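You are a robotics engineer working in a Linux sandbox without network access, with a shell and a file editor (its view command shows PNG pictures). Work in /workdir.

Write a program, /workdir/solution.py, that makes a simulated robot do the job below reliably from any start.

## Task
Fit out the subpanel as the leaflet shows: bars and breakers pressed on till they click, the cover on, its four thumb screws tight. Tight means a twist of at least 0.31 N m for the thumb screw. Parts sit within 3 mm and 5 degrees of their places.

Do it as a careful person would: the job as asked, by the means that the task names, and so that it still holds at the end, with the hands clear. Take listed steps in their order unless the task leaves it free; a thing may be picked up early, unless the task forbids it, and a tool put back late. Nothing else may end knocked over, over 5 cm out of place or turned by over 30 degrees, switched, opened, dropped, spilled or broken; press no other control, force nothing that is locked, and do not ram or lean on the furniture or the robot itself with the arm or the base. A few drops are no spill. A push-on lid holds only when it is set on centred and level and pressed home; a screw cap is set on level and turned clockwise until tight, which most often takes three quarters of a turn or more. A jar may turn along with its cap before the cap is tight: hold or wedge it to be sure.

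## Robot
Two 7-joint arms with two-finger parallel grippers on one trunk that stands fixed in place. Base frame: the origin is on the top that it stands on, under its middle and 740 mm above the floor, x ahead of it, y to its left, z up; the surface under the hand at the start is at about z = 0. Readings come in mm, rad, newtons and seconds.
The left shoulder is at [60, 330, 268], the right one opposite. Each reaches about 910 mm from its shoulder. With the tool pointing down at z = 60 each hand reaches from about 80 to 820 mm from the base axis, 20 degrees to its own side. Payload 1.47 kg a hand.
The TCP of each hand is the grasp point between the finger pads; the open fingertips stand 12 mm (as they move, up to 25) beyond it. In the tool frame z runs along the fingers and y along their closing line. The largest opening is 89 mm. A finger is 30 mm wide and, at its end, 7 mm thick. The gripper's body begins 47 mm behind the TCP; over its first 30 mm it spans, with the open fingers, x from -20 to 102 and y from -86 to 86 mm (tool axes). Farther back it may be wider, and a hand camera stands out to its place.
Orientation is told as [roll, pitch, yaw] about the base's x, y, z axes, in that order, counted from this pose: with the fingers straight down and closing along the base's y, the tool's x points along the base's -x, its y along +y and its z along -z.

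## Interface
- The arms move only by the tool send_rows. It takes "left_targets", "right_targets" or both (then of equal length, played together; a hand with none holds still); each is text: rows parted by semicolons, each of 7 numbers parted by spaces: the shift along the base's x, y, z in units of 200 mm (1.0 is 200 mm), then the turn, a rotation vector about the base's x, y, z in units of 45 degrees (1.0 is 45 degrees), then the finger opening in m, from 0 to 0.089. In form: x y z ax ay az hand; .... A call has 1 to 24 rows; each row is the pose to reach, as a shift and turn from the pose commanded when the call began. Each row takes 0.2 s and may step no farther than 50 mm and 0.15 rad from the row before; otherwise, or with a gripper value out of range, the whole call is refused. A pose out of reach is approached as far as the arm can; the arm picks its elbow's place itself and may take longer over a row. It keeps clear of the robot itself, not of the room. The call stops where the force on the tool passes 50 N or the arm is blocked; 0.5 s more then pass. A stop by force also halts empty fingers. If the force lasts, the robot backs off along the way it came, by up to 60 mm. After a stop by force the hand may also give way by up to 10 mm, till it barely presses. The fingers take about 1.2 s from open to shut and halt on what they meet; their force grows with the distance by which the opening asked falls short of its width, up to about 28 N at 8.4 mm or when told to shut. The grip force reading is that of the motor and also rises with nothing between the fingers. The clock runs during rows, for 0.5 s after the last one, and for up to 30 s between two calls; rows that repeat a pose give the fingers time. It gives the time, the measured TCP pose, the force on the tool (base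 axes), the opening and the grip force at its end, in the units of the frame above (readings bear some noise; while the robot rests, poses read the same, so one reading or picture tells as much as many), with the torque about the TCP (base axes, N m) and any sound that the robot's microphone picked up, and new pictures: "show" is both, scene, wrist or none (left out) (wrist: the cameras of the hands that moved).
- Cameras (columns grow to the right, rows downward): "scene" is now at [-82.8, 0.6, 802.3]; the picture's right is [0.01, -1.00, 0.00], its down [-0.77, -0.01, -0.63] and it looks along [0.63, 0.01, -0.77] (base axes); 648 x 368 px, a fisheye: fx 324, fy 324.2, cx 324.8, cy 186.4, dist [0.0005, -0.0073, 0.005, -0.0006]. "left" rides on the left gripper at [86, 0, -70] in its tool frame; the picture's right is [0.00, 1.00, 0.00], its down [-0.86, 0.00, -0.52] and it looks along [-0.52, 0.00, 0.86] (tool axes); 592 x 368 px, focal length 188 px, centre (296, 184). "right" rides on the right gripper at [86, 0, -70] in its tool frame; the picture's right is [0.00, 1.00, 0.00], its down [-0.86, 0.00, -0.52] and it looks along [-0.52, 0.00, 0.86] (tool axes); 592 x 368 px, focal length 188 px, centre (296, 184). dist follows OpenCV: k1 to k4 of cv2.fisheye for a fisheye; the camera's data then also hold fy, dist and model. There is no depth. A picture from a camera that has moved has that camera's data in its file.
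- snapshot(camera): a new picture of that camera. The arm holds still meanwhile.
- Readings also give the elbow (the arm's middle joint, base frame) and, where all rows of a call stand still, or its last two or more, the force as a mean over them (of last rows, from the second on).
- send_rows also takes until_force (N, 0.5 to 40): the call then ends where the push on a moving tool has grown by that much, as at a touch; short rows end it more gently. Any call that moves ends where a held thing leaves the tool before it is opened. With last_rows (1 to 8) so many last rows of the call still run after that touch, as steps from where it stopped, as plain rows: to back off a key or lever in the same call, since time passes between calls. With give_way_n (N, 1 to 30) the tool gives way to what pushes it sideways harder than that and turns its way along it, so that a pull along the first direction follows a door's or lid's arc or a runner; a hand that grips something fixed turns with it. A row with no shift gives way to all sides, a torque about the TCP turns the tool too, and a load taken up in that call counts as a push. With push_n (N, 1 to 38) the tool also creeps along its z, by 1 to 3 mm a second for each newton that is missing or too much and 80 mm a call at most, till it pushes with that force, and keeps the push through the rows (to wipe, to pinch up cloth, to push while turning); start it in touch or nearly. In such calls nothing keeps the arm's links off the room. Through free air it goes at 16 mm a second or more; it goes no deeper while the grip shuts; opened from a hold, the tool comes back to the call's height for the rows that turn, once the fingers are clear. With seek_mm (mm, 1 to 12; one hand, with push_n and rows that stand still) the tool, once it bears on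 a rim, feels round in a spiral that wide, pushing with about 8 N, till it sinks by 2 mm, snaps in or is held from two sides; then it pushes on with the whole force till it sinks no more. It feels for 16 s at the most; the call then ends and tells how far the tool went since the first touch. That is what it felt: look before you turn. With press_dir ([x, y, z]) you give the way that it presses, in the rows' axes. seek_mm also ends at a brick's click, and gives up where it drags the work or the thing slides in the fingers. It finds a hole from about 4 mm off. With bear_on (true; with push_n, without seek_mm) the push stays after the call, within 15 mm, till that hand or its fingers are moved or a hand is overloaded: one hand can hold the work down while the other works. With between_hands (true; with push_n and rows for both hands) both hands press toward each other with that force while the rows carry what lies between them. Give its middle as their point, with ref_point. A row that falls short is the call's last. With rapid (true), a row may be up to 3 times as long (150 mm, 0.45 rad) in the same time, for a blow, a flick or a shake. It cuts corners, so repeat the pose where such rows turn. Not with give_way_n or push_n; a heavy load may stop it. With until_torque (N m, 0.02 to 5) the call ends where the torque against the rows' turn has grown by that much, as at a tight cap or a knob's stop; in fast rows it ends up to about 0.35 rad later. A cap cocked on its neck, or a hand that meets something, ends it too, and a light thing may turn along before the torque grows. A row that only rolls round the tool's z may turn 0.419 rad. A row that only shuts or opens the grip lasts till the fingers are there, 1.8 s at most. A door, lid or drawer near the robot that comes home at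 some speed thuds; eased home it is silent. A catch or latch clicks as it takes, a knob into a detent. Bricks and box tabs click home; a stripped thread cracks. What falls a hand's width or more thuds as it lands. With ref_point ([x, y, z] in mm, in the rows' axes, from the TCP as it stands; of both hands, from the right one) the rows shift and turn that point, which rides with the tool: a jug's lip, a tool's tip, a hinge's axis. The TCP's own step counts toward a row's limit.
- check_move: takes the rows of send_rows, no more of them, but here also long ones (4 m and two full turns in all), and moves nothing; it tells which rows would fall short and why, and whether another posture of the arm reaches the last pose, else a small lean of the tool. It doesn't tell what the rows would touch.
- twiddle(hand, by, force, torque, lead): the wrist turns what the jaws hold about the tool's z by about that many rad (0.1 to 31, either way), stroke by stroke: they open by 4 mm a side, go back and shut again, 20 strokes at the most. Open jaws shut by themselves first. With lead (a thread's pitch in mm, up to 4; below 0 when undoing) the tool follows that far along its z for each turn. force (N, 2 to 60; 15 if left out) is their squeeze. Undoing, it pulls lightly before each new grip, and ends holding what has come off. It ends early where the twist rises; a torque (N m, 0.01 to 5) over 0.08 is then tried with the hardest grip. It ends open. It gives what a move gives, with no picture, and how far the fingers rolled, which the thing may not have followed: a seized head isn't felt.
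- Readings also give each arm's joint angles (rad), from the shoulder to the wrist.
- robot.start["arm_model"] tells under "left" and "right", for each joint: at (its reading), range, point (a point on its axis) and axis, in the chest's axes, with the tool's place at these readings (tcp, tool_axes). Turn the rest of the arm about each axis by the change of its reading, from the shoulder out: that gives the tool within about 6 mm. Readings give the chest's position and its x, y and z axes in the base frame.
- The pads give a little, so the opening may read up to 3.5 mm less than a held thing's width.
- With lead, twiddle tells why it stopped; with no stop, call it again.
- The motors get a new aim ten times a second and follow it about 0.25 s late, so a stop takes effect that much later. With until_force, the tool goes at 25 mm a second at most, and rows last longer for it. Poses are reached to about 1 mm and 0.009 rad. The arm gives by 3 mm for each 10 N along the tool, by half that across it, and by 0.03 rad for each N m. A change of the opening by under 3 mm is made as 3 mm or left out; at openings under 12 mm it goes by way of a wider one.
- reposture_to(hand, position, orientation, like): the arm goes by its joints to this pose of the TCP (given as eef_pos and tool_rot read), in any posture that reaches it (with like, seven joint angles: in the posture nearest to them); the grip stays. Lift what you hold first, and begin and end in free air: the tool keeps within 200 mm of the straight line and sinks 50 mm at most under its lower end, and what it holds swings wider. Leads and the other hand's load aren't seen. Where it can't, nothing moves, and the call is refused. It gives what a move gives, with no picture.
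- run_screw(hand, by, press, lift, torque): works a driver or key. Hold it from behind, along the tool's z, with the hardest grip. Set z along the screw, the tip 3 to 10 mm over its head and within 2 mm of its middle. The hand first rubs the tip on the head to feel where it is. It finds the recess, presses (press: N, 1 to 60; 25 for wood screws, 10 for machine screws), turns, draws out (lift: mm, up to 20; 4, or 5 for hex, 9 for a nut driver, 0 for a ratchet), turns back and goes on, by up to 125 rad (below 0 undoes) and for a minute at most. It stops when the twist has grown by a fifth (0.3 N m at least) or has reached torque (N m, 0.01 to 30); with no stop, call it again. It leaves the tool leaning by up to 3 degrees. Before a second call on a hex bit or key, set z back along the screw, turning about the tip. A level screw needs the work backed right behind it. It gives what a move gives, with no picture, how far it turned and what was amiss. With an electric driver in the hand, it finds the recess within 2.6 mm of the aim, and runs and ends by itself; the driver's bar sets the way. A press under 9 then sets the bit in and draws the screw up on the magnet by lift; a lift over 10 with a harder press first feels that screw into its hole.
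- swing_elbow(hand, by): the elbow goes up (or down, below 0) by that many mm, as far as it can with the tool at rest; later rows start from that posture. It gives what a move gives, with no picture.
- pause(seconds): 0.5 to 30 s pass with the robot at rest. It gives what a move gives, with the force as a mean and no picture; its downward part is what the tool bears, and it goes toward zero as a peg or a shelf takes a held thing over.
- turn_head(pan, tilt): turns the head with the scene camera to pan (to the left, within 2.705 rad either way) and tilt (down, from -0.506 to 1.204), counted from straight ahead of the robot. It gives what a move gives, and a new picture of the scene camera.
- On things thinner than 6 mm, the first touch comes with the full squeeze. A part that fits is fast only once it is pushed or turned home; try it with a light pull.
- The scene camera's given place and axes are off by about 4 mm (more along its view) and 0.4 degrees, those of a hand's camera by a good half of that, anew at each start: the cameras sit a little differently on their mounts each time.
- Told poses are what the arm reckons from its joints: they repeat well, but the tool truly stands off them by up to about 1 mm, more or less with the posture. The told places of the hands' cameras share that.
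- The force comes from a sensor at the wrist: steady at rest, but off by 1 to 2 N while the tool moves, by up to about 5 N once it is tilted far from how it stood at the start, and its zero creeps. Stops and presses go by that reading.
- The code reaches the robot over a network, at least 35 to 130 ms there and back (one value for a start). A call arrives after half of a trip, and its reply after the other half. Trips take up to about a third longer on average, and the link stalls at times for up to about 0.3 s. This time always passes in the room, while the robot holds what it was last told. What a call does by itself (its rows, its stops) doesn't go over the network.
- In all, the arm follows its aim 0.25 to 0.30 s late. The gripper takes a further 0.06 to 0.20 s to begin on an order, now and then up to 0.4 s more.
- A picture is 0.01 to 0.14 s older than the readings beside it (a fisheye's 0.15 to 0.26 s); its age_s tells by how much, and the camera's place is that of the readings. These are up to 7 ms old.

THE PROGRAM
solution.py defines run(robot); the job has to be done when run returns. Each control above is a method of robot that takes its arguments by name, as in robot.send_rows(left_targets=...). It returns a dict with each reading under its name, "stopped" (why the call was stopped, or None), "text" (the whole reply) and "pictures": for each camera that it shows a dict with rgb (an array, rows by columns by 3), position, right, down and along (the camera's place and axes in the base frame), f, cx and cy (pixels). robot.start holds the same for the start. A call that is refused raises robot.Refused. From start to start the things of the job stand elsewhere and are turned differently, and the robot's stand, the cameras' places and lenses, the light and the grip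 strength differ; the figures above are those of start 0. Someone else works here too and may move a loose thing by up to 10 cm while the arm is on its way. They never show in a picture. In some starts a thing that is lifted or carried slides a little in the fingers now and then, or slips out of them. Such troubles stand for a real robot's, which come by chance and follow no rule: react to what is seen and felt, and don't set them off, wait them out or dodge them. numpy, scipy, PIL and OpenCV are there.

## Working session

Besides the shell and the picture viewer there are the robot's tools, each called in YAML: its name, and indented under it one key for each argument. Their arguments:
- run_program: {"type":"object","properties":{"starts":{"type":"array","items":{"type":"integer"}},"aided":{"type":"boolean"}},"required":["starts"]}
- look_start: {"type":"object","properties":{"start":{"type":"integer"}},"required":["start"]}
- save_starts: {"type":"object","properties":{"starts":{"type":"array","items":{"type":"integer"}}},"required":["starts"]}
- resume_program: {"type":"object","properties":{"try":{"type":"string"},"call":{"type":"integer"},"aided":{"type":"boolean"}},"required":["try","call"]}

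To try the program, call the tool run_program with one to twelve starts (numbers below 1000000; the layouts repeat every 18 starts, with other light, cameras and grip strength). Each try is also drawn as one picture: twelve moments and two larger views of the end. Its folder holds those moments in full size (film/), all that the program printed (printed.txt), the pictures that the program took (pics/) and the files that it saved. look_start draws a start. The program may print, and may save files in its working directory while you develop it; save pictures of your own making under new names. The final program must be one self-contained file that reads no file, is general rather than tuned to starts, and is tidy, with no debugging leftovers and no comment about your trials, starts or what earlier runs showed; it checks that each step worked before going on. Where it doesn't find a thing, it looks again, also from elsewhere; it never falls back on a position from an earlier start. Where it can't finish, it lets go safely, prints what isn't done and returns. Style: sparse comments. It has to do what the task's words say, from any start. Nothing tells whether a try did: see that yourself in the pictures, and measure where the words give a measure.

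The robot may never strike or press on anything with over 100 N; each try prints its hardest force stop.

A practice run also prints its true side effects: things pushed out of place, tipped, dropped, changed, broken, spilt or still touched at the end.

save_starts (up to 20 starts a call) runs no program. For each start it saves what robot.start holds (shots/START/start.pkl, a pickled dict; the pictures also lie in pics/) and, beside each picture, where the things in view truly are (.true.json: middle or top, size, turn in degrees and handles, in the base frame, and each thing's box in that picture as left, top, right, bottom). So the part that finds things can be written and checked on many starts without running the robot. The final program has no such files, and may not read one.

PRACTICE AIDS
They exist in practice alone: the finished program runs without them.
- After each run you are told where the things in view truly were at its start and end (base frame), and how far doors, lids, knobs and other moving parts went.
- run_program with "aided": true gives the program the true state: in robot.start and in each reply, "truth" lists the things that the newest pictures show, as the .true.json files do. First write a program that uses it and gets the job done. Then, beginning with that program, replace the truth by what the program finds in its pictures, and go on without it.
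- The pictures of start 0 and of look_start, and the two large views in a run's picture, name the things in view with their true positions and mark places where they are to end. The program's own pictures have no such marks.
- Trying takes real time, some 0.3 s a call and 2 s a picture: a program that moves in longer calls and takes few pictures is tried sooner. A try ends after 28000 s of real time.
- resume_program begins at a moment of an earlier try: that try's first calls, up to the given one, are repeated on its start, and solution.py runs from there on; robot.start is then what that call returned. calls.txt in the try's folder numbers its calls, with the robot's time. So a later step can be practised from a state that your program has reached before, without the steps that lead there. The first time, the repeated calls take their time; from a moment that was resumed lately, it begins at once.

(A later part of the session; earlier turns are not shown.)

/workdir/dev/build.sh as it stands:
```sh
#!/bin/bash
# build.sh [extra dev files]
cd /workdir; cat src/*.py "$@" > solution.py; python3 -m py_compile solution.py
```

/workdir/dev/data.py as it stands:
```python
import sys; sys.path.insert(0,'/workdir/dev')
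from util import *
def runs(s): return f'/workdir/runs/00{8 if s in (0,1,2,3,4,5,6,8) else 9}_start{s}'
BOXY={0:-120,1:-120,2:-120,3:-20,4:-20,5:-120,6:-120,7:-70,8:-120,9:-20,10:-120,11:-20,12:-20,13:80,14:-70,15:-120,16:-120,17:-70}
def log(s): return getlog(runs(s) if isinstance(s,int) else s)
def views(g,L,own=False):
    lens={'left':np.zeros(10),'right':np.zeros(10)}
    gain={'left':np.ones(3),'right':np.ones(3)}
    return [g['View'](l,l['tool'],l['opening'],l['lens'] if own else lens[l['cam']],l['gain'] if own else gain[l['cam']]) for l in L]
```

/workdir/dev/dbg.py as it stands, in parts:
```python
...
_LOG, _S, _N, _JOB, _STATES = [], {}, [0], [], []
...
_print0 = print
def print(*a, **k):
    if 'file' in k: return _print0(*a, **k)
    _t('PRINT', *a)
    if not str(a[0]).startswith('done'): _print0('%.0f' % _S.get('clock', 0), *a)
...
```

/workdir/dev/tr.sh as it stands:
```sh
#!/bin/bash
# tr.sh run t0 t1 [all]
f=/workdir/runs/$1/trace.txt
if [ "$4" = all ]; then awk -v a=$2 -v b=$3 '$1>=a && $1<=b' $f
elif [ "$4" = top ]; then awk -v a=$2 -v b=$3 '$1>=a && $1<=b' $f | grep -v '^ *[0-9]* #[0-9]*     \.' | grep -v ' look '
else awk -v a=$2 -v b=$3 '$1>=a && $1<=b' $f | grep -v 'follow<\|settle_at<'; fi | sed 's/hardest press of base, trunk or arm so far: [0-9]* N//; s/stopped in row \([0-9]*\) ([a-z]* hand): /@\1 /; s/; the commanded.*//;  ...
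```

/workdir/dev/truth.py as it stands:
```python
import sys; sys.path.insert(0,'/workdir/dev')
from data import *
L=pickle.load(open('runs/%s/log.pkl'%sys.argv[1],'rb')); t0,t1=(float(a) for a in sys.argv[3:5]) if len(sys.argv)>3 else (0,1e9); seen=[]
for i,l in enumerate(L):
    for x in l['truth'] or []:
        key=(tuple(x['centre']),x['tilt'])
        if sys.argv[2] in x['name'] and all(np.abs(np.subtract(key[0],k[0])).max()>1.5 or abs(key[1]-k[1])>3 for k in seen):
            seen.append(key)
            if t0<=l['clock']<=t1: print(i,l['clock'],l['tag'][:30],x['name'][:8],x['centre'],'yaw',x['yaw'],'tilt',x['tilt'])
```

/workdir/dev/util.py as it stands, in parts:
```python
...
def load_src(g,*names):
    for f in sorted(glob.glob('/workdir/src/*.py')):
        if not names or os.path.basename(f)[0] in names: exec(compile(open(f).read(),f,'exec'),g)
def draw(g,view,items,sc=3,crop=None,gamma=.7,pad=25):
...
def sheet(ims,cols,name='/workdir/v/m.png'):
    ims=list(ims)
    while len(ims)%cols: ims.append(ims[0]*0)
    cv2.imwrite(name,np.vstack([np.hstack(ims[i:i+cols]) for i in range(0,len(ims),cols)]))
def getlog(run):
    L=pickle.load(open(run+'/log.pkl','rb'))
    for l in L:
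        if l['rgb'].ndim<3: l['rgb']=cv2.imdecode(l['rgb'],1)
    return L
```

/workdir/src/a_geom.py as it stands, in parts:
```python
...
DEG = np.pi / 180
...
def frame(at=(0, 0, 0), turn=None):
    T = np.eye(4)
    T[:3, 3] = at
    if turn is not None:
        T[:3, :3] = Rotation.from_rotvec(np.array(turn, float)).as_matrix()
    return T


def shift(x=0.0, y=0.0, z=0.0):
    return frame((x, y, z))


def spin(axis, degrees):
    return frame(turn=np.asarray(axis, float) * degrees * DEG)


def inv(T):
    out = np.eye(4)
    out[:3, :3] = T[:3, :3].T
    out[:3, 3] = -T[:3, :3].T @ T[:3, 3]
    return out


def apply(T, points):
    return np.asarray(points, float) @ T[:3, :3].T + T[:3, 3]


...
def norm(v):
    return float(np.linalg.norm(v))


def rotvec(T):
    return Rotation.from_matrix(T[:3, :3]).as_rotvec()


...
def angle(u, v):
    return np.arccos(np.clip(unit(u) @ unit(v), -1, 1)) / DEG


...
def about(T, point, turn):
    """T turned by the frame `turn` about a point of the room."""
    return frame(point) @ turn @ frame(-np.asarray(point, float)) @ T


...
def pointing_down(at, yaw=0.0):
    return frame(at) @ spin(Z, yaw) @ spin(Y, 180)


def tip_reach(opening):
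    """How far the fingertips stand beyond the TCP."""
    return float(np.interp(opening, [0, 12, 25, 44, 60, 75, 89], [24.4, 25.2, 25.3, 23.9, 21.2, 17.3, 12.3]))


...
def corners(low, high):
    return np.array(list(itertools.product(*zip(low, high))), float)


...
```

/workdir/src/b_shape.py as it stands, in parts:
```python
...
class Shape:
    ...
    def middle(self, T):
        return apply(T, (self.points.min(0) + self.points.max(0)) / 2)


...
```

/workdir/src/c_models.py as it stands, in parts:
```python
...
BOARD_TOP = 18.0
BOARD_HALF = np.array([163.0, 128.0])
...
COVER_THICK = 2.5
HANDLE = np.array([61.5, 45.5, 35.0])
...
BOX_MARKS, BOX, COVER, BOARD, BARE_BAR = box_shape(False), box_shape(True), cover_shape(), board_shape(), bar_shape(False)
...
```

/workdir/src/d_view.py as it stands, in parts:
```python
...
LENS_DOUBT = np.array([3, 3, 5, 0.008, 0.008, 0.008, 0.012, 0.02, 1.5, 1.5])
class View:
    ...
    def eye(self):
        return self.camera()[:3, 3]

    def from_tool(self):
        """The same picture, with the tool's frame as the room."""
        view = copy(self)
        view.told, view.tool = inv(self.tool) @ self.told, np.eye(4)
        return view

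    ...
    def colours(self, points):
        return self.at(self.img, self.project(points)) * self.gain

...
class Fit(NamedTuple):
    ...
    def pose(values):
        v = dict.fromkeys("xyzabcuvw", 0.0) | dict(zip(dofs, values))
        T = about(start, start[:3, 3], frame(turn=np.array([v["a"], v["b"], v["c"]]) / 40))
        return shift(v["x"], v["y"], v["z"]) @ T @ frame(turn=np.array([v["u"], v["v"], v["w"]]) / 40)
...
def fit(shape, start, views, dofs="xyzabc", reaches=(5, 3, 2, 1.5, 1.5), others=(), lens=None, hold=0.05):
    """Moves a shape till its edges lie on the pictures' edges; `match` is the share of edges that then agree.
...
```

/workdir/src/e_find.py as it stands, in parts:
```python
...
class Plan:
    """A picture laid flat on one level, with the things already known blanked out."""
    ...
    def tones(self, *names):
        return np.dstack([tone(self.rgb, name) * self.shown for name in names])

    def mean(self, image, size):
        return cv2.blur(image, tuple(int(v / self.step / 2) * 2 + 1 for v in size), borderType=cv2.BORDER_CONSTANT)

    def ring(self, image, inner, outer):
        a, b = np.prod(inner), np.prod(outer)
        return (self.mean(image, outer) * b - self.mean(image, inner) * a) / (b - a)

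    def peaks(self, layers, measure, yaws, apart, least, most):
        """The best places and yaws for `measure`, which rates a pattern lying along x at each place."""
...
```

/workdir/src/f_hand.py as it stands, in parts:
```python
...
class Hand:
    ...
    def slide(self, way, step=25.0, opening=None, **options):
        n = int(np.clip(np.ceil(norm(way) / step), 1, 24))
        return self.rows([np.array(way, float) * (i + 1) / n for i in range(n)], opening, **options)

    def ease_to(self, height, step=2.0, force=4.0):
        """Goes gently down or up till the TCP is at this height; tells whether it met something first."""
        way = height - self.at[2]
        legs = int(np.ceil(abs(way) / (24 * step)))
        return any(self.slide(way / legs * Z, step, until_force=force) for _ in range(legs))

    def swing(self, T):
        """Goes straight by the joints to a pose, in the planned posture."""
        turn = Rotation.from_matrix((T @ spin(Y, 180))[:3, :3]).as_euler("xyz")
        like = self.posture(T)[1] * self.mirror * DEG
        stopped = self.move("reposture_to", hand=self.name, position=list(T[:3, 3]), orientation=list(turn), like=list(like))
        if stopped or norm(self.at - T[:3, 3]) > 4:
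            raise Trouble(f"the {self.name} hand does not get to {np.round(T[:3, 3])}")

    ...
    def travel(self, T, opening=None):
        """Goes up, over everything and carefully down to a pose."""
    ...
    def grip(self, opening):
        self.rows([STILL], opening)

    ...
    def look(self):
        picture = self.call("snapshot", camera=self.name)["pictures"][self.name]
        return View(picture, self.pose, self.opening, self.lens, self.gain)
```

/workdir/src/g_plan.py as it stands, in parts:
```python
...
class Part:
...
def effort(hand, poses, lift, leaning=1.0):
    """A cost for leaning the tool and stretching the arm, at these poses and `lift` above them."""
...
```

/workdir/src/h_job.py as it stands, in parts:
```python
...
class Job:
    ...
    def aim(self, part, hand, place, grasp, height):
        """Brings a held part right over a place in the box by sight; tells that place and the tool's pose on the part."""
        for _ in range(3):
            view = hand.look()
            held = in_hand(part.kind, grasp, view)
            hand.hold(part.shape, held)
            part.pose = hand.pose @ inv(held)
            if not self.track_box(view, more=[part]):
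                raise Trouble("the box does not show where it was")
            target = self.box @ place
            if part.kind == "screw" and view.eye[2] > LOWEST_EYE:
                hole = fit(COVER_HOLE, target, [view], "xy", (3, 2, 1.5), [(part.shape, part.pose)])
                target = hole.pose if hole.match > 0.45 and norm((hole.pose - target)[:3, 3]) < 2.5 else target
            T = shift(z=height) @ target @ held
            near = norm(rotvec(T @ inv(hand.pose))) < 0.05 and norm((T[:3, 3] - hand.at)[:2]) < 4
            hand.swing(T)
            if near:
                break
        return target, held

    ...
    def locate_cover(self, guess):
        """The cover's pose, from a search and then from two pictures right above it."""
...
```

```bash
cd /workdir; dev/tr.sh 022_start6 690 790 all | grep -v "swing<\|ease_to<" | cut -c1-130 | awk '/cover_in_hand/ {if ($NF>m) {m=$NF; l=$0}; next} {if (m) print l; m=0; print}'; dev/tr.sh 022_start12 600 652 all | grep "look\|PRINT"; python3 dev/truth.py 022_start6 dead 680 800; python3 dev/truth.py 022_start12 dead 590 700
```

```text
 690 #361  l rise<travel<park<use [475.5 -2.1 128.6] ln [0 0] yaw -180 F [-0.3 -0.6 -0.4] op 0.0 J [ 59 19 -23 111 9 52 32]
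 698 #364  r grip<travel<view_from<install_cover [497.5 -98.1 189.9] ln [0 0] yaw -90 F [-0.3 -0.1 0.4] op 88.8 J [ 51 8 -24 115 3
 698 #365 look 46 r view_from<install_cover
 698 #365 fit track_box d [-0.8 0.8 0 ] turn [ 0 0 -0.1] m 0.88
 701 #367 look 47 r view_from<locate_cover<install_cover
 705 #369 look 48 r view_from<locate_cover<install_cover
 705 #369 fit locate_cover d [ 0.3 -0.6 0.2] turn [ 0.3 -0.2 -0.1] m 0.93
 705 #369 COVER [ 441.2 -536.9 15.7] tilt 5 yaw 2.9
 710 #371  r grip<travel<pick_cover<install_cover [ 502 -501.4 130.3] ln [4 2] yaw -87 F [-0.1 -0.1 0.1] op 36.0 J [ 0 11 -23 121 
 712 #373 look 49 r pick_cover<install_cover
 712 #373 fit pick_cover d [ 0.2 0 0 ] turn [0 0 0] m 0.90
 720 #376  r grip<pick_cover<install_cover [ 502.2 -501 44.7] ln [4 2] yaw -87 F [0.3 0.2 0.7] op 10.0 J [ -3 21 -20 124 16 41 -12
 723 #378  r lift<pick_cover<install_cover [ 502.3 -501 48.5] ln [4 2] yaw -87 F [ 0 0.3 -1.8] op 10.0 J [ -2 20 -20 124 15 41 -12
 728 #380  r rise<lift<pick_cover<install_cover [ 501.6 -501.1 148.5] ln [4 2] yaw -87 F [ 0.1 0 -4.4] op 10.0 J [ -1 9 -22 120 8 
 728 #381 look 50 r pick_cover<install_cover
 728 #381 fit cover_in_hand d [-0.5 0.4 3.6] turn [-0.5 3.2 -0.7] m 0.95
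 732 #382  r put_cover<install_cover [ 501.8 -500.9 289.5] ln [4 2] yaw -87 F [ 0.2 0.1 -4.8] op 10.0 J [ -1 2 -22 104 4 77 -117]
 735 #384 look 51 r put_cover<install_cover
 735 #384 fit cover_in_hand d [-0.5 -0.1 -0.3] turn [-1.7 -0.6 -0.8] m 0.48
 736 #386 look 52 r put_cover<install_cover
 736 #386 fit cover_in_hand d [-0.4 1 -0.3] turn [ 0.3 0 -0.3] m 0.51
 738 #388 look 53 r put_cover<install_cover
 738 #388 fit cover_in_hand d [ 0.9 -0.8 -1.2] turn [ 0.7 -0.1 0.5] m 0.50
 739 #390 look 54 r put_cover<install_cover
 739 #390 fit cover_in_hand d [0 0 0] turn [0 0 0] m 0.83
 744 #394 look 55 r put_cover<install_cover
 744 #394 fit cover_in_hand d [0.1 0.3 0.1] turn [2.3 0.6 1.9] m 0.89
 746 #396 look 56 r put_cover<install_cover
 746 #396 fit cover_in_hand d [ 0.1 -2 0 ] turn [1.3 0.2 0.5] m 0.43
 746 #396 PRINT cover: it does not show in the hand; trying again
 746 #396 LET GO
 750 #398  r grip<release<let_go<install_cover [569.2 -82.8 110.4] ln [-51 2] yaw -91 F [ 0.1 0.2 -0.2] op 15.6 J [ 52 58 -21 60 -
 751 #399  r rise<let_go<install_cover [569.5 -82.6 143.9] ln [-51 2] yaw -91 F [0.2 0 0.2] op 15.6 J [ 52 56 -21 59 -21 100 -52]
 755 #401  r grip<travel<view_from<locate_cover [ 420.9 -536.5 300.1] ln [0 0] yaw 180 F [0 0.2 0.2] op 88.8 J [ -5 -13 -22 118 -5
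 755 #402 look 57 r view_from<locate_cover<install_cover
 757 #404 look 58 r view_from<locate_cover<install_cover
 759 #406 look 59 r view_from<locate_cover<install_cover
 762 #408 look 60 r view_from<locate_cover<install_cover
 762 #408 fit locate_cover d [ 0.1 0 -0.2] turn [ 0.1 -0.1 0 ] m 0.87
 762 #408 COVER [ 506.5 -140.8 72.3] tilt 7 yaw 0.7
 769 #410  r grip<travel<pick_cover<install_cover [ 570.3 -176.5 142.1] ln [3 6] yaw 90 F [-0.1 -0.1 0.6] op 36.0 J [ 34 22 -21 10
 769 #411 look 61 r pick_cover<install_cover
 769 #411 fit pick_cover d [ 0.1 -0.2 0 ] turn [0 0 0] m 0.69
 777 #414  r grip<pick_cover<install_cover [ 571.1 -175.9 92.4] ln [3 6] yaw 90 F [ 0.8 -0.2 1.5] op 10.0 J [ 33 27 -20 106 16 56 
 780 #416  r lift<pick_cover<install_cover [ 570.8 -176.4 94.3] ln [3 6] yaw 91 F [ 0 -0.6 -2.7] op 10.0 J [ 33 26 -20 106 16 55 9
 784 #418  r rise<lift<pick_cover<install_cover [ 571 -177.4 142.7] ln [3 6] yaw 90 F [-0.2 0 -4.6] op 10.0 J [ 34 22 -21 103 13 6
 784 #419 look 62 r pick_cover<install_cover
 784 #419 fit cover_in_hand d [0.8 0.1 4.2] turn [0.3 5 0.4] m 0.87
 788 #420  r put_cover<install_cover [ 571.2 -176.4 290.5] ln [3 6] yaw 90 F [ 0.1 -0.1 -4.5] op 10.0 J [ 33 16 -21 86 10 84 100]
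 790 #422 look 63 r put_cover<install_cover
 610 #334 PRINT done: blue breaker in slot 10
 616 #338 look 42 r view_from<install_cover
 618 #340 look 43 r view_from<locate_cover<install_cover
 622 #342 look 44 r view_from<locate_cover<install_cover
 629 #346 look 45 r pick_cover<install_cover
 644 #354 look 46 r pick_cover<install_cover
 651 #357 look 47 r put_cover<install_cover
 651 #357 PRINT cover: it does not show in the hand; trying again
50 727.5 pick_cover<install_cover dead fro [441.0, -541.0, 133.0] yaw 93.0 tilt 7
51 734.8 put_cover<install_cover dead fro [499.0, -116.0, 185.0] yaw 93.0 tilt 34
52 736.4 put_cover<install_cover dead fro [503.0, -149.0, 159.0] yaw 92.0 tilt 18
53 737.9 put_cover<install_cover dead fro [506.0, -139.0, 116.0] yaw 98.0 tilt 11
54 739.3 put_cover<install_cover dead fro [510.0, -139.0, 98.0] yaw 97.0 tilt 5
55 744.3 put_cover<install_cover dead fro [513.0, -137.0, 96.0] yaw 92.0 tilt 4
56 745.6 put_cover<install_cover dead fro [508.0, -142.0, 98.0] yaw 91.0 tilt 5
57 755.4 view_from<locate_cover<install dead fro [509.0, -143.0, 90.0] yaw 90.0 tilt 7
62 783.5 pick_cover<install_cover dead fro [508.0, -142.0, 136.0] yaw 90.0 tilt 6
63 789.7 put_cover<install_cover dead fro [498.0, -118.0, 223.0] yaw 90.0 tilt 1
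64 791.1 put_cover<install_cover dead fro [498.0, -119.0, 182.0] yaw 90.0 tilt 1
65 792.5 put_cover<install_cover dead fro [498.0, -118.0, 133.0] yaw 90.0 tilt 0
66 794.5 put_cover<install_cover dead fro [498.0, -118.0, 107.0] yaw 90.0 tilt 1
46 644.2 pick_cover<install_cover dead fro [518.0, -423.0, 137.0] yaw -61.0 tilt 2
47 651.3 put_cover<install_cover dead fro [496.0, -22.0, 191.0] yaw -87.0 tilt 36
48 675.9 view_from<locate_cover<install dead fro [498.0, -17.0, 82.0] yaw -90.0 tilt 3
```

```bash
cd /workdir && cat > dev/w2.py <<'E'
import sys,time; sys.path.insert(0,'/workdir/dev')
from data import *
load_src(globals())
L=getlog('runs/022_start10'); V=views(globals(),L,True)
V[0].lens=V[-1].lens; V[0].gain=V[-1].gain
vs=[V[0]]+V[11:14]
known=[(BOX,frame((498,-120,0)))]
print(V[-1].gain, V[-1].lens/LENS_DOUBT)
for view in vs:
    plan=Plan(view,BOARD_TOP,3)
    def measure(wood, black):
        return plan.mean(wood + 0.7 * black, 2 * BOARD_HALF) - plan.ring(wood, 2 * BOARD_HALF + 8, 2 * BOARD_HALF + 45)
    print(plan.peaks(plan.tones("wood", "black"), measure, range(-45, 46, 3), 20, 0.1, 3))
f=fit(BOARD,frame((513,205,0)),vs,"xyc",(8,6,4,3,2,1.5),known); print(f)
print(V[11].colours(np.array([(460,130,18),(560,300,18),(640,200,18),(660,100,18)])))
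sheet([draw(globals(),v,[(BOARD,f.pose)],1) for v in vs],2)
E
python3 dev/w2.py
```

```text
[0.94 0.99 1.08] [ 0.3  -0.05 -0.47 -0.12 -0.39  0.04 -0.24  0.05 -0.05  0.09]
[(0.6127277975210258, array([510.75, 204.6 ,  18.  ]), np.float64(0.0)), (0.5614687871491562, array([558.75, 204.6 ,  18.  ]), np.float64(0.0)), (0.5413437152243746, array([537.75, 204.6 ,  18.  ]), np.float64(0.0))]
[(0.6009623719431233, array([505.45, 203.81,  18.  ]), np.float64(0.0)), (0.5507543420761183, array([559.45, 203.81,  18.  ]), np.float64(0.0)), (0.53839651004013, array([520.45, 215.81,  18.  ]), np.float64(-6.0))]
[(0.6138811251741187, array([506.45, 203.41,  18.  ]), np.float64(0.0)), (0.5481776630543577, array([524.45, 206.41,  18.  ]), np.float64(0.0)), (0.5436090417594751, array([560.45, 206.41,  18.  ]), np.float64(0.0))]
[(0.6383297751104103, array([503.06, 206.51,  18.  ]), np.float64(0.0)), (0.6107270404948569, array([323.06, 671.51,  18.  ]), np.float64(-6.0)), (0.5920110603435721, array([521.06, 203.51,  18.  ]), np.float64(0.0))]
Fit(pose=array([[  1.  ,  -0.  ,   0.  , 512.01],
       [  0.  ,   1.  ,   0.  , 204.51],
       [  0.  ,   0.  ,   1.  ,   0.  ],
       [  0.  ,   0.  ,   0.  ,   1.  ]]), match=0.396197255066263, evidence=np.float64(-2.011652069946874))
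[[182.35 153.84 102.16]
 [178.13 144.48  91.07]
 [214.63 192.35 142.7 ]
 [216.99 197.66 151.41]]
```

View /workdir/v/m.png

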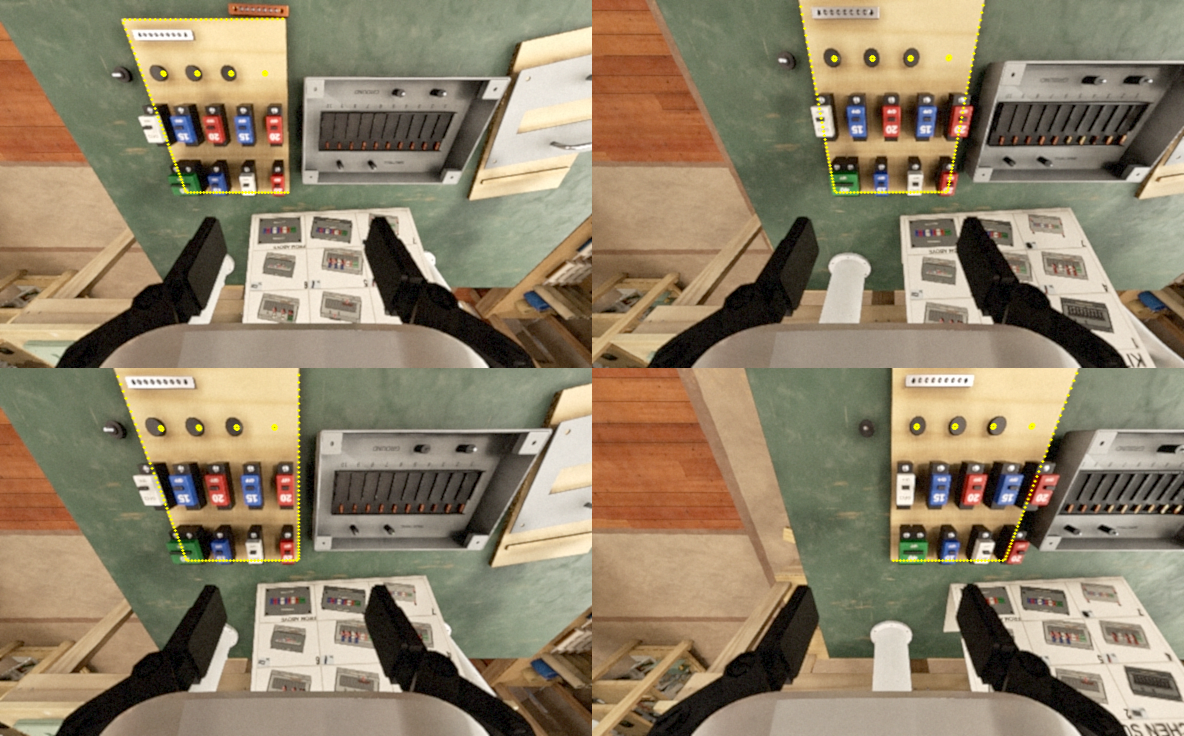

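```bash
cd /workdir && cat dev/v2.py dev/sag.py | head -50; python3 dev/sag.py 022; python3 dev/sag.py 020
```

```text
import sys; sys.path.insert(0,'/workdir/dev')
from data import *
load_src(globals())
class H:
    def hold(s,*a): pass
class J: right=H()
for run in sorted(glob.glob('runs/020_start*')):
    L=getlog(run); S=pickle.load(open(run+'/states.pkl','rb')); o=[]
    for k,l in enumerate(L):
        if l['tag'].startswith('pick_cover') and l['opening']>20:
            g=min([pointing_down((a * HANDLE[0], b * 35, COVER_THICK + 1 + tip_reach(10)), -90 * b) for a in (1, -1) for b in (1,)],key=lambda g: 0); gs=[pointing_down((a * HANDLE[0], 35, COVER_THICK + 1 + tip_reach(10)), -90) for a in (1,-1)]; first=True
        elif l['tag'].startswith(('pick_cover','put_cover')) and len(o)<5:
            v=views(globals(),[l],True)[0]; x=[x for x in l['truth'] if x['name'].startswith('dead')][0]
            if first:
                g=min(gs,key=lambda g: norm(COVER.middle(l['tool']@inv(g))[:2]-x['centre'][:2])); first=False
            try: g=Job.cover_in_hand(J,g,v)
            except Trouble: o.append('none'); continue
            o.append(str((apply(l['tool']@inv(g),(0,0,19))-x['centre']).round(1)))
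    print(run[9:],*o)
import sys; sys.path.insert(0,'/workdir/dev')
from data import *
load_src(globals())
for run in sorted(glob.glob('runs/%s_start*'%sys.argv[1])):
    L=pickle.load(open(run+'/log.pkl','rb')); o=[]
    for l in L:
        if l['tag'].startswith(('pick_cover','put_cover')) and l['opening']<20:
            x=[x for x in l['truth'] if x['name'].startswith('dead')]
            if x: o.append('%s%d/%d'%(l['tag'][1],x[0]['tilt'],angle(l['tool'][:3,2],-Z)))
    print(run[9:],*o[:14])
start0 i16/0 u21/15 u1/35 u0/36 u0/36 u1/36 u0/37 u0/36 u0/37 u1/37 u0/37
start10
start12 i2/5 u36/5 i13/2 u0/10 u0/10 u0/10 u0/11
start13 i20/0 u1/19 u0/20 u0/20 u0/20
start15 i14/0 u2/13 u1/15 u1/15 u0/16
start5 i13/0 u3/13 u0/16 u0/16 u0/16
start6 i7/4 u34/3 u18/35 u11/47 u5/43 u4/47 u5/50 i6/6 u1/4 u1/5 u0/5 u1/5
start8
start0 i19/0 i19/0 i8/5 i8/5 u0/3 u0/4 u9/4 u0/13 u5/13 u0/18 u3/18 u0/21 u3/21 u0/24
start1 i17/5 i17/5 u6/20 u0/26
start10 i5/2 i6/2 i6/6 i6/6 u19/0 u5/16 u5/21 u0/25 u4/25 u0/30 u3/30 u0/32 u6/32 u0/37
start11 i4/0 i3/0 u4/2 u0/6
start14 i14/0 i14/0 u2/12 u1/14
start16 i11/5 i11/5 u5/5 u0/10
start17 i8/5 i9/5 u16/3 u1/18
start2 i22/0 i22/0 u1/21 u0/22
start3
start5 i10/0 i10/0 u11/10 u1/20
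start7 i8/2 i8/2 u1/5 u0/6
start9 i26/0 i26/0 u1/26 u0/26 u2/27 u0/24 u0/24 u0/24 u0/24 u0/24 u2/24 u0/22 u3/22 u0/19
```

```bash
cd /workdir && cat > dev/mkstate.py <<'E'
"""mkstate.py run call -> dev/state.py : restore(job) from the last recorded state at or before that call"""
import pickle,sys,base64
S=[s for s in pickle.load(open('runs/%s/states.pkl'%sys.argv[1],'rb')) if s['call']<=int(sys.argv[2])][-1]
print(S['call'],S['what'],S['hand'],len(S['loose']),len(S['fitted']))
open('dev/state.py','w').write('''

import base64 as _b64
def restore(robot):
    job = Job(robot); _S.update(job.shared)
    s = _pk.loads(_b64.b64decode(%r))
    job.box, job.board, job.cover = s['box'], s['board'], s['cover']
    job.board_home = job.board[:3, 3]
    for h, lens, gain in zip(job.hands, s['lens'], s['gain']):
        h.lens[:], h.gain[:], h.asked = lens, gain, h.opening
    job.hand = job.left if s['hand'] == 'left' else job.right
    job.fitted = [Part(k, T) for k, T in s['fitted']]
    for k, T, sure, failed in s['loose']:
        job.loose.append(Part(k, T)); job.loose[-1].sure = sure
    job.shared['latched'] = sum(p.kind != 'screw' for p in job.fitted)
    return job
''' % base64.b64encode(pickle.dumps(S)))
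E
grep "INSTALL cover" runs/022_start0/trace.txt; python3 dev/mkstate.py 022_start0 $(grep "INSTALL cover" runs/022_start0/trace.txt | sed 's/.*#\([0-9]*\).*/\1/')
cat > dev/t11.py <<'E'


def run(robot):
    job = restore(robot)
    h, cover = job.right, None
    def tilt():
        v = h.look()
        x = [x for x in job.shared['truth'] if x['name'].startswith('dead')][0]
        return '%d' % x['tilt']
    for y, gap, lean, roll in VARIANTS:
        cover = job.locate_cover(cover)
        gs = []
        for a, b in itertools.product((1, -1), (1, -1)):
            g = pointing_down((a * HANDLE[0], b * y, COVER_THICK + tip_reach(10)), -90 * b)
            pivot = (a * HANDLE[0], b * y, HANDLE[2])
            g = about(about(g, pivot, spin(X, lean * b)), pivot, spin(Y, -roll * a))
            low = apply(g, corners((-15, -12.5, tip_reach(10)), (15, 12.5, tip_reach(10))))[:, 2].min()
            gs.append(g @ shift(z=(low - COVER_THICK - gap) / -g[2, 2]))
        gs = np.array(gs)
        T = cover @ gs[effort(h, cover @ gs, 100).argmin()]
        h.travel(T @ shift(z=-50), 22)
        h.slide(T[:3, 3] - h.at, 2.5, until_force=4)
        h.grip(0)
        out = [h.opening]
        try:
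            h.slide((0, 0, 30), 2)
            h.slide((0, 0, 80), 12)
            out.append(tilt())
            h.slide((0, 0, 130), 8)
            top = h.pose
            out.append(tilt())
            for _ in range(2):
                h.swing(shift(y=300) @ top)
                h.swing(top)
                out.append(tilt())
            h.swing(shift(z=110) @ T)
            h.ease_to(T[2, 3], 4, 8)
        except Trouble as e:
            out.append(str(e))
        _print0(y, gap, lean, roll, out)
        h.grip(22)
        h.slide(-50 * h.pose[:3, 2])
VARIANTS = [(35, 1, 0, 0), (35, -1, 0, 0), (42, 0, 0, 0), (28, 0, 0, 0), (35, 0, 20, 0), (28, 0, 30, 0), (38, 0, -20, 0), (35, 12, 0, 0), (0, -1, 0, 0), (0, -1, 0, 15), (20, 0, 40, 0)]
E
dev/build.sh dev/dbg.py dev/state.py dev/t11.py
```

```text
 651 #343 INSTALL cover
343 cover left 4 11
```

resume_program:
  try: "022_start0"
  call: 347
  aided: true

```text
start 0: the program ran to its end; ended at 1116 s after 253 calls; force stops 0; side effects: panel cover on the floor; picture: runs/026_start0/film.png
truly, at the start (base frame, mm): dead front cover middle [501.0, -486.0, 38.0], turned -6.0 degrees; double breaker middle [401.0, 296.0, 51.0], turned 90.0 degrees; plug-on breaker middle [517.0, 101.0, 51.0], turned 90.0 degrees; plug-on breaker middle [516.0, 317.0, 51.0], turned 90.0 degrees; plug-on breaker middle [402.0, 100.0, 51.0], turned 90.0 degrees; plug-on breaker middle [516.0, 155.0, 51.0], turned 90.0 degrees; plug-on breaker middle [401.0, 163.0, 51.0], turned 90.0 degrees; plug-on breaker middle [516.0, 263.0, 51.0], turned 90.0 degrees; plug-on breaker middle [516.0, 209.0, 51.0], turned 90.0 degrees; plug-on breaker middle [401.0, 226.0, 51.0], turned 90.0 degrees; neutral bar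 middle [678.0, 320.0, 23.0], turned 43.0 degrees; ground bar middle [653.0, 145.0, 24.0], turned 90.0 degrees; thumb screw middle [602.0, 119.0, 21.0], turned 90.0 degrees; thumb screw middle [668.0, 63.0, 14.0], turned -50.0 degrees; thumb screw middle [601.0, 239.0, 21.0], turned 90.0 degrees; thumb screw middle [687.0, 238.0, 9.0], turned 52.0 degrees
truly, at the end (base frame, mm): dead front cover middle [778.0, -116.0, -723.0], turned -152.0 degrees; double breaker middle [497.0, -221.0, 47.0], turned 90.0 degrees; plug-on breaker middle [497.0, -183.0, 47.0], turned 90.0 degrees; plug-on breaker middle [497.0, -158.0, 47.0], turned 90.0 degrees; plug-on breaker middle [497.0, -132.0, 47.0], turned 90.0 degrees; plug-on breaker middle [497.0, -107.0, 47.0], turned 90.0 degrees; plug-on breaker middle [498.0, -81.0, 47.0], turned 90.0 degrees; plug-on breaker middle [498.0, -5.0, 47.0], turned 90.0 degrees; plug-on breaker middle [498.0, -31.0, 47.0], turned 90.0 degrees; plug-on breaker middle [498.0, -56.0, 47.0], turned 90.0 degrees; neutral bar middle [426.0, -74.0, 36.0], turned -90.0 degrees; ground bar middle [571.0, -165.0, 36.0], turned 90.0 degrees; thumb screw middle [602.0, 119.0, 21.0], turned 90.0 degrees; thumb screw middle [668.0, 63.0, 14.0], turned -50.0 degrees; thumb screw middle [601.0, 239.0, 21.0], turned 90.0 degrees; thumb screw middle [687.0, 238.0, 9.0], turned 52.0 degrees
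35 1 0 0 [9.9, '8', '9', '39', '40']
35 -1 0 0 [9.9, '10', '11', '32', '32']
42 0 0 0 [9.9, '4', '5', '6', '8']
28 0 0 0 [9.6, '8', '9', '64', 'the right hand does not get to [ 536. -432.  290.]']
35 0 20 0 [0.0, '179', '179', 'reposture_to was refused: it found no way there; nothing moved']
28 0 30 0 [0.0, '179', '179', '179', '179']
38 0 -20 0 [0.0, '179', '179', '179', '179']
35 12 0 0 [0.0, '179', '179', 'reposture_to was refused: it found no way there; nothing moved']
0 -1 0 0 [0.0, '179', '179', 'reposture_to was refused: it found no way there; nothing moved']
0 -1 0 15 [0.0, '179', '179', 'reposture_to was refused: it found no way there; nothing moved']
20 0 40 0 [0.0, '179', '179', '179', '179']
```

```bash
cd /workdir && python3 - <<'E'
s=open('dev/t11.py').read()
s=s[:s.index('VARIANTS = ')]+"VARIANTS = [(45.5, 1, 0, 0), (42, 1, 0, 0), (49, 1, 0, 0), (53, 1, 0, 0), (45.5, 5, 0, 0), (45.5, 1, 15, 0), (45.5, 1, -15, 0), (45.5, 1, 0, 0), (39, 1, 0, 0), (45.5, 1, 30, 0)]\n"
s=s.replace("for _ in range(2):\n","for _ in range(3):\n                if int(out[-1]) > 20: break\n")
open('dev/t11.py','w').write(s)
E
dev/build.sh dev/dbg.py dev/state.py dev/t11.py
```

```text
(no output)
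```

resume_program:
  try: "022_start0"
  call: 347
  aided: true

```text
start 0: the program ran to its end; ended at 1185 s after 269 calls; force stops 0; side effects: none; picture: runs/027_start0/film.png
truly, at the start (base frame, mm): dead front cover middle [501.0, -486.0, 38.0], turned -6.0 degrees; double breaker middle [401.0, 296.0, 51.0], turned 90.0 degrees; plug-on breaker middle [517.0, 101.0, 51.0], turned 90.0 degrees; plug-on breaker middle [516.0, 317.0, 51.0], turned 90.0 degrees; plug-on breaker middle [402.0, 100.0, 51.0], turned 90.0 degrees; plug-on breaker middle [516.0, 155.0, 51.0], turned 90.0 degrees; plug-on breaker middle [401.0, 163.0, 51.0], turned 90.0 degrees; plug-on breaker middle [516.0, 263.0, 51.0], turned 90.0 degrees; plug-on breaker middle [516.0, 209.0, 51.0], turned 90.0 degrees; plug-on breaker middle [401.0, 226.0, 51.0], turned 90.0 degrees; neutral bar middle [678.0, 320.0, 23.0], turned 43.0 degrees; ground bar middle [653.0, 145.0, 24.0], turned 90.0 degrees; thumb screw middle [602.0, 119.0, 21.0], turned 90.0 degrees; thumb screw middle [668.0, 63.0, 14.0], turned -50.0 degrees; thumb screw middle [601.0, 239.0, 21.0], turned 90.0 degrees; thumb screw middle [687.0, 238.0, 9.0], turned 52.0 degrees
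truly, at the end (base frame, mm): dead front cover middle [524.0, -518.0, 35.0], turned -22.0 degrees; double breaker middle [497.0, -221.0, 47.0], turned 90.0 degrees; plug-on breaker middle [497.0, -183.0, 47.0], turned 90.0 degrees; plug-on breaker middle [497.0, -158.0, 47.0], turned 90.0 degrees; plug-on breaker middle [497.0, -132.0, 47.0], turned 90.0 degrees; plug-on breaker middle [497.0, -107.0, 47.0], turned 90.0 degrees; plug-on breaker middle [498.0, -81.0, 47.0], turned 90.0 degrees; plug-on breaker middle [498.0, -5.0, 47.0], turned 90.0 degrees; plug-on breaker middle [498.0, -31.0, 47.0], turned 90.0 degrees; plug-on breaker middle [498.0, -56.0, 47.0], turned 90.0 degrees; neutral bar middle [426.0, -74.0, 36.0], turned -90.0 degrees; ground bar middle [571.0, -165.0, 36.0], turned 90.0 degrees; cover rest middle [449.0, -443.0, 10.0], turned 84.0 degrees; breaker board middle [511.0, 209.0, 9.0], turned 90.0 degrees; subpanel box middle [497.0, -120.0, 28.0], turned 90.0 degrees
45.5 1 0 0 [9.9, '6', '15', '15', '16', '16']
42 1 0 0 [9.9, '3', '3', '4', '22']
49 1 0 0 [9.9, '1', '1', '1', '2', '3']
53 1 0 0 [9.9, '1', '6', '11', '11', '12']
45.5 5 0 0 [9.9, '24', '24']
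45.5 1 15 0 [9.9, '24', '24']
45.5 1 -15 0 [9.9, '6', '6', '23']
45.5 1 0 0 [9.9, '5', '12', '13', '13', '13']
39 1 0 0 [9.9, '6', '6', '9', '10', '11']
45.5 1 30 0 [9.9, '6', '8', '8', '8', '8']
```

```bash
cd /workdir && cat > dev/w3.py <<'E'
import sys,time; sys.path.insert(0,'/workdir/dev')
from data import *
load_src(globals())
out=[]
for run,ks in (('022_start6',(50,51,52,53)),('022_start12',(46,47)),('022_start0',None),('027_start0',None)):
    L=getlog('runs/'+run); last=-9
    for k,l in enumerate(L):
        if l['opening']>20 or (ks and k not in ks) or (run=='022_start0' and 'cover' not in l['tag']): continue
        x=[x for x in l['truth'] if x['name'].startswith('dead')]
        if not x: continue
        x=x[0]; v=views(globals(),[l],True)[0]
        if run[:3]=='027' and (x['tilt']<10 or abs(x['tilt']-last)<3): last=x['tilt']; continue
        last=x['tilt']
        y=45.5 if run[:3]=='027' else 35
        gs=[pointing_down((a*HANDLE[0],y,COVER_THICK+1+tip_reach(10)),-90) for a in (1,-1)]
        cs=[(g,about(inv(g),(0,0,12),spin(Y,s))) for g in gs for s in range(-10,56,5)]
        cs=[(g,shift(dx,0,dz)@T) for g,T in cs for dx in (-8,0,8) for dz in (0,8)]
        cs=sorted(cs,key=lambda c:norm(apply(l['tool']@c[1],(0,0,19))-x['centre']))[:30]
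        g,f=max(((g,fit(COVER,T,[v.from_tool()],"xyzabc",(10,8,6,4,3,2,1.5))) for g,T in cs),key=lambda p:p[1].match)
        M=f.pose@g; r=rotvec(M)/DEG
        A=M[np.ix_([0,2],[0,2])]; c=np.linalg.solve(np.eye(2)-A,M[[0,2],3])
        print(run,k,'tilt',x['tilt'],'m %.2f'%f.match,'err',(apply(l['tool']@f.pose,(0,0,19))-x['centre']).round(),'rot',r.round(),'centre',c.round(),'dy %.1f'%M[1,3])
E
python3 dev/w3.py
```

```text
022_start6 50 tilt 7 m 0.95 err [1. 1. 1.] rot [-1.  3. -1.] centre [20. 26.] dy -0.3
022_start6 51 tilt 34 m 0.74 err [-1.  8.  6.] rot [-5. 37. -2.] centre [19. 11.] dy -1.1
022_start6 52 tilt 18 m 0.86 err [-4. 14. 11.] rot [-3. 50. -3.] centre [8. 4.] dy -4.6
022_start6 53 tilt 11 m 0.39 err [-7. 19. 16.] rot [ 2. 40.  1.] centre [16.  5.] dy 0.2
022_start12 46 tilt 2 m 0.93 err [ 1. -0.  2.] rot [-0.  5.  0.] centre [12. 24.] dy -0.7
022_start12 47 tilt 36 m 0.80 err [ 1. -1.  3.] rot [-2. 41. -2.] centre [12. 17.] dy -1.1
022_start0 47 tilt 16 m 0.92 err [-0. -0.  1.] rot [ 0. 16.  0.] centre [13. 21.] dy 0.3
022_start0 48 tilt 21 m 0.75 err [ 1. -0.  2.] rot [ 2. 36.  1.] centre [13. 19.] dy 1.0
022_start0 49 tilt 1 m 0.80 err [-0. -1.  1.] rot [ 1. 36.  0.] centre [13. 19.] dy 1.0
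022_start0 50 tilt 0 m 0.77 err [ 0. -7.  1.] rot [ 1. 36.  0.] centre [10. 12.] dy 0.8
022_start0 51 tilt 0 m 0.87 err [ 1. -2.  0.] rot [ 1. 37.  0.] centre [13. 19.] dy 0.8
022_start0 52 tilt 1 m 0.87 err [ 1. -1.  1.] rot [ 0. 37. -0.] centre [12. 19.] dy 0.5
022_start0 53 tilt 0 m 0.85 err [ 0. -1.  1.] rot [ 0. 37. -0.] centre [12. 19.] dy 0.6
022_start0 54 tilt 0 m 0.87 err [ 0. -1.  1.] rot [ 0. 37. -0.] centre [12. 19.] dy 0.6
022_start0 55 tilt 0 m 0.85 err [ 0. -1.  0.] rot [ 0. 37. -0.] centre [13. 19.] dy 0.6
022_start0 56 tilt 1 m 0.88 err [ 0. -1.  0.] rot [ 0. 38. -0.] centre [12. 19.] dy 0.8
022_start0 57 tilt 0 m 0.80 err [ 0. -1.  1.] rot [ 0. 38. -1.] centre [12. 19.] dy 0.6Traceback (most recent call last):
  File "/workdir/dev/w3.py", line 6, in <module>
    L=getlog('runs/'+run); last=-9
  File "/workdir/dev/util.py", line 25, in getlog
    L=pickle.load(open(run+'/log.pkl','rb'))
                  ~~~~^^^^^^^^^^^^^^^^^^^^^
FileNotFoundError: [Errno 2] No such file or directory: 'runs/027_start0/log.pkl'
```

```bash
cd /workdir && cat > dev/w4.py <<'E'
import sys,time; sys.path.insert(0,'/workdir/dev')
from data import *
load_src(globals())
PIVOT=np.array([13.,0,19])
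def cih(grasp,view,w):
    views=[view.from_tool()]
    pivot=apply(grasp,PIVOT)
    def merit(f): return f.match - w*norm(apply(f.pose,pivot)-PIVOT)
    start=max((fit(COVER, about(inv(grasp), PIVOT, spin(Y, sag)), views, "xyzabc", (8, 6, 4, 3, 2, 1.5)) for sag in range(-8, 49, 4)),key=merit).pose
    seen=max((fit(COVER, start @ shift(y=slide), views, "xyzabc", (5, 3, 2, 1.5)) for slide in range(-16, 17, 4)),key=merit)
    return inv(seen.pose),seen.match
for run in sorted(glob.glob('runs/02[02]_start*')):
    L=getlog(run); o=[]
    for k,l in enumerate(L):
        if l['tag'].startswith('pick_cover') and l['opening']>20:
            gs=[pointing_down((a * HANDLE[0], 35, COVER_THICK + 1 + tip_reach(10)), -90) for a in (1,-1)]; first=True
        elif l['tag'].startswith(('pick_cover','put_cover')) and len(o)<6:
            v=views(globals(),[l],True)[0]; x=[x for x in l['truth'] if x['name'].startswith('dead')][0]
            if first:
                g=min(gs,key=lambda g: norm(COVER.middle(l['tool']@inv(g))[:2]-x['centre'][:2])); first=False
            g,m=cih(g,v,float(sys.argv[1]))
            o.append('%.2f:%.1f'%(m,norm((apply(l['tool']@inv(g),(0,0,18))-x['centre'])[:2])))
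    if o: print(run[5:],*o)
E
time python3 dev/w4.py 0.015
```

```text
020_start0 0.93:1.4 0.93:0.9 0.90:0.8 0.91:0.8 0.92:1.0 0.90:0.6
020_start1 0.89:0.3 0.87:1.1 0.84:0.5 0.88:0.9
020_start10 0.94:0.6 0.93:1.4 0.87:0.5 0.87:0.6 0.90:0.5 0.85:0.7
020_start11 0.91:1.2 0.89:0.9 0.92:0.2 0.92:0.5
020_start14 0.93:0.2 0.88:0.3 0.87:0.0 0.91:0.2
020_start16 0.96:0.7 0.95:0.9 0.91:0.8 0.88:1.1
020_start17 0.85:1.4 0.87:1.2 0.84:1.1 0.90:0.9
020_start2 0.86:1.2 0.89:0.7 0.88:0.6 0.90:0.7
020_start5 0.94:1.0 0.93:0.8 0.90:1.4 0.85:1.6
020_start7 0.84:0.9 0.84:0.7 0.90:0.2 0.91:0.2
020_start9 0.74:0.5 0.81:0.8 0.77:0.7 0.83:0.6 0.83:1.0 0.82:1.0
022_start0 0.92:0.4 0.74:0.9 0.80:0.7 0.84:1.3 0.87:1.6 0.87:1.4
022_start12 0.93:1.1 0.82:2.1 0.89:0.6 0.92:0.8 0.91:1.1 0.92:0.3
022_start13 0.92:0.5 0.95:0.4 0.91:0.5 0.93:1.0 0.90:0.6
022_start15 0.95:1.3 0.92:1.3 0.94:0.8 0.93:0.8 0.94:1.4
022_start5 0.95:0.6 0.93:1.2 0.92:1.6 0.92:1.0 0.87:0.9
022_start6 0.94:1.7 0.42:2.3 0.44:4.8 0.35:11.0 0.65:1.0 0.75:1.2
real	0m25.950s
user	0m25.492s
sys	0m0.423s
```

```bash
cd /workdir && for r in runs/02[02]_start*; do awk -v r=${r#runs/} '/PLAN /{k=$4; p=$0} /in_hand d/ && !/cover/ {s=$0; gsub(/[][]/," ",s); n=split(s,a," "); x=a[5]; z=a[7]; b=a[10]; m=a[13]; N++; if (x*x>1.7 || z*z>4 || b*b>16 || m<0.42) print r, $1, k, "x",x,"z",z,"b",b,"m",m} END {}' $r/trace.txt; done | column -c 160 | head -60
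```

```text
bash: column: command not found
```

```bash
cd /workdir && cat > dev/w5.py <<'E'
"""collect in-hand cases: (run, look index, kind, prior grasp, truth centre) by replaying the plan state"""
import sys,re; sys.path.insert(0,'/workdir/dev')
from data import *
load_src(globals())
cases=[]
for run in sorted(glob.glob('runs/02[02]_start*')):
    L=getlog(run); lines=open(run+'/trace.txt').read().splitlines(); kind=None
    for i,s in enumerate(lines):
        if ' PLAN ' in s and 'none' not in s: kind=s.split()[3]; plan=s
        if 'in_hand d' in s and 'cover' not in s:
            k=int(lines[i-1].split()[3]); nums=[float(x) for x in re.findall(r'-?\d+\.?\d*',s.split('in_hand d')[1])]
            l=L[k]; name={'screw':'screw','silver':'neutral','copper':'ground'}.get(kind,'breaker')
            x=min((x for x in l['truth'] if name in x['name']),key=lambda x:norm(x['centre']-l['tool'][:3,3]))
            c=apply(inv(l['tool']),x['centre'])
            if abs(nums[0])>1.3 or abs(nums[2])>2 or abs(nums[4])>4 or nums[6]<0.42:
                print(run[5:],k,kind,'d %.1f %.1f b %.1f m %.2f'%(nums[0],nums[2],nums[4],nums[6]),'true c',c.round(1),'lean %.0f'%angle(l['tool'][:3,2],-Z),'g',re.search(r' g (\[.*?\])',plan).group(1))
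E
python3 dev/w5.py | sed 's/  */ /g'
```

```text
020_start0 27 white d -1.0 3.1 b -1.4 m 0.74 true c [-0.8 0.7 34.2] lean 0 g [ 0. 0. 63.9]
020_start0 37 blue d 1.0 5.6 b 0.5 m 0.55 true c [ 0.7 0.4 39.9] lean 0 g [ 0. 0. 66.9]
020_start10 39 red d -1.8 0.1 b -0.9 m 0.41 true c [-0.9 0.3 33.6] lean 0 g [ 0. 0. 66.9]
020_start14 28 silver d -0.6 -0.0 b -0.1 m 0.37 true c [-0.2 1.1 34.9] lean 0 g [ 0. 35.2 5.8]
020_start14 65 silver d 0.4 -2.1 b -0.2 m 0.60 true c [-34.8 -1.2 32.1] lean 22 g [ 0. 45.8 23.9]
020_start16 27 silver d 3.2 -3.7 b 0.1 m 0.65 true c [16.6 0. 37.8] lean 60 g [25.1 31.4 5.8]
020_start16 41 white d -1.4 0.1 b -0.5 m 0.57 true c [-1. -0. 31.5] lean 0 g [ 0. 0. 63.9]
020_start16 45 green d 1.0 -0.3 b 1.1 m 0.38 true c [ 1.2 -0.1 33.5] lean 7 g [ 0. -2.5 65.7]
020_start16 93 screw d 0.2 0.2 b 0.0 m 0.40 true c [ 7.1 0. 18.6] lean 0 g [-18.3 0. 21.5]
020_start16 97 screw d 0.2 0.1 b 0.0 m 0.31 true c [ 0. -1.1 26.8] lean 38 g [-16.7 0. 36.8]
020_start17 33 red d -1.5 7.3 b -1.4 m 0.47 true c [-8.5 -0.2 38.9] lean 0 g [ 0. 8. 63.9]
020_start17 35 red d 1.0 2.8 b -0.6 m 0.62 true c [ 0.8 0.2 36.9] lean 0 g [ 0. 0. 63.9]
020_start17 125 screw d 0.0 -1.5 b 0.0 m 0.36 true c [-13.9 -0.9 23.6] lean 45 g [-8.7 0.2 41.5]
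020_start2 19 silver d 1.6 -1.7 b 0.0 m 0.50 true c [-18.1 0.5 23.5] lean 0 g [ 22.2 -17. 5.8]
020_start2 27 silver d 1.4 -1.2 b 0.1 m 0.75 true c [11.7 0.2 22.8] lean 45 g [-24.2 7.2 5.8]
020_start2 31 silver d 7.2 5.3 b 12.2 m 0.84 true c [-16.2 -0.2 43. ] lean 37 g [ 0. 38. 30.7]
020_start2 39 silver d -5.0 6.4 b 10.0 m 0.42 true c [13.7 0.5 30.6] lean 37 g [ 0. 24.9 22.7]
020_start2 59 blue d -0.2 -0.0 b -0.1 m 0.40 true c [-0.9 -0.4 34.3] lean 0 g [ 0. 0. 66.9]
020_start2 62 blue d -2.5 6.7 b -1.6 m 0.53 true c [-1.2 -0.4 40.1] lean 0 g [ 0. 0. 66.9]
020_start2 106 screw d -2.2 2.1 b 0.0 m 0.87 true c [-2.6 -0. 31.9] lean 60 g [ -0. -17.8 -11.3]
020_start5 29 green d -1.4 1.5 b -1.0 m 0.41 true c [ 2.3 0.4 33.1] lean 7 g [ 0. -2.5 65.7]
020_start5 35 red d -1.5 5.8 b -0.7 m 0.61 true c [-1.5 -0.4 36.4] lean 0 g [ 0. 0. 63.9]
020_start7 25 white d -1.6 -0.2 b 0.3 m 0.53 true c [-0.4 -0. 31.4] lean 0 g [ 0. 0. 63.9]
020_start7 31 red d -1.6 0.2 b -0.9 m 0.50 true c [-0.9 -0.2 34.1] lean 0 g [ 0. 0. 66.9]
020_start9 31 red d -1.2 4.5 b -1.2 m 0.53 true c [-3.1 -1.3 38.8] lean 0 g [ 0. 0. 66.9]
020_start9 33 red d 1.2 5.4 b 1.5 m 0.53 true c [-10. -0.3 38.2] lean 0 g [ 0. 8. 63.9]
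020_start9 39 blue d -1.1 7.0 b -0.4 m 0.47 true c [-1.1 -0.9 40.5] lean 0 g [ 0. 0. 66.9]
020_start9 86 screw d -0.0 4.8 b 0.0 m 0.76 true c [-0.6 0.9 29.8] lean 0 g [-0. -0. 39.8]
020_start9 106 screw d -2.1 4.6 b 0.0 m 0.64 true c [-4.4 -0.9 30.4] lean 60 g [ 8.9 -15.4 -11.3]
022_start0 19 silver d 1.5 -2.1 b -0.1 m 0.83 true c [-22.5 -0.4 7.6] lean 37 g [ 0. 12.3 25.1]
022_start0 91 screw d -0.1 -0.1 b 0.0 m 0.39 true c [-14.4 0.5 21.2] lean 60 g [-11.8 -0.5 37.6]
022_start12 23 copper d 1.7 -1.9 b -0.3 m 0.68 true c [-16.4 -0.2 12.6] lean 15 g [ 0. -12.3 23.4]
022_start13 19 silver d 1.6 -1.4 b 0.2 m 0.60 true c [-0.1 -0.4 22. ] lean 0 g [ 0. 0. 28.]
022_start13 41 blue d 1.6 -1.3 b 1.3 m 0.50 true c [-7.9 0.2 31.2] lean 0 g [ 0. 8. 63.9]
022_start15 23 copper d -1.2 8.6 b 0.0 m 0.44 true c [33.7 0.2 26.1] lean 8 g [ 0. -36.9 27.8]
022_start5 40 blue d 0.2 6.4 b 0.8 m 0.59 true c [-1.2 -0.3 40.1] lean 0 g [ 0. 0. 66.9]
022_start5 104 screw d 0.0 0.0 b 0.0 m 0.05 true c [ 1.8 0.2 29.2] lean 37 g [-16.7 0. 36.8]
022_start6 41 blue d -1.4 7.9 b -0.3 m 0.54 true c [-1.5 0.7 41.2] lean 0 g [ 0. 0. 66.9]
022_start8 19 silver d -2.6 6.4 b 0.3 m 0.44 true c [-0.5 0.4 20.5] lean 0 g [ 0. 0. 28.]
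```

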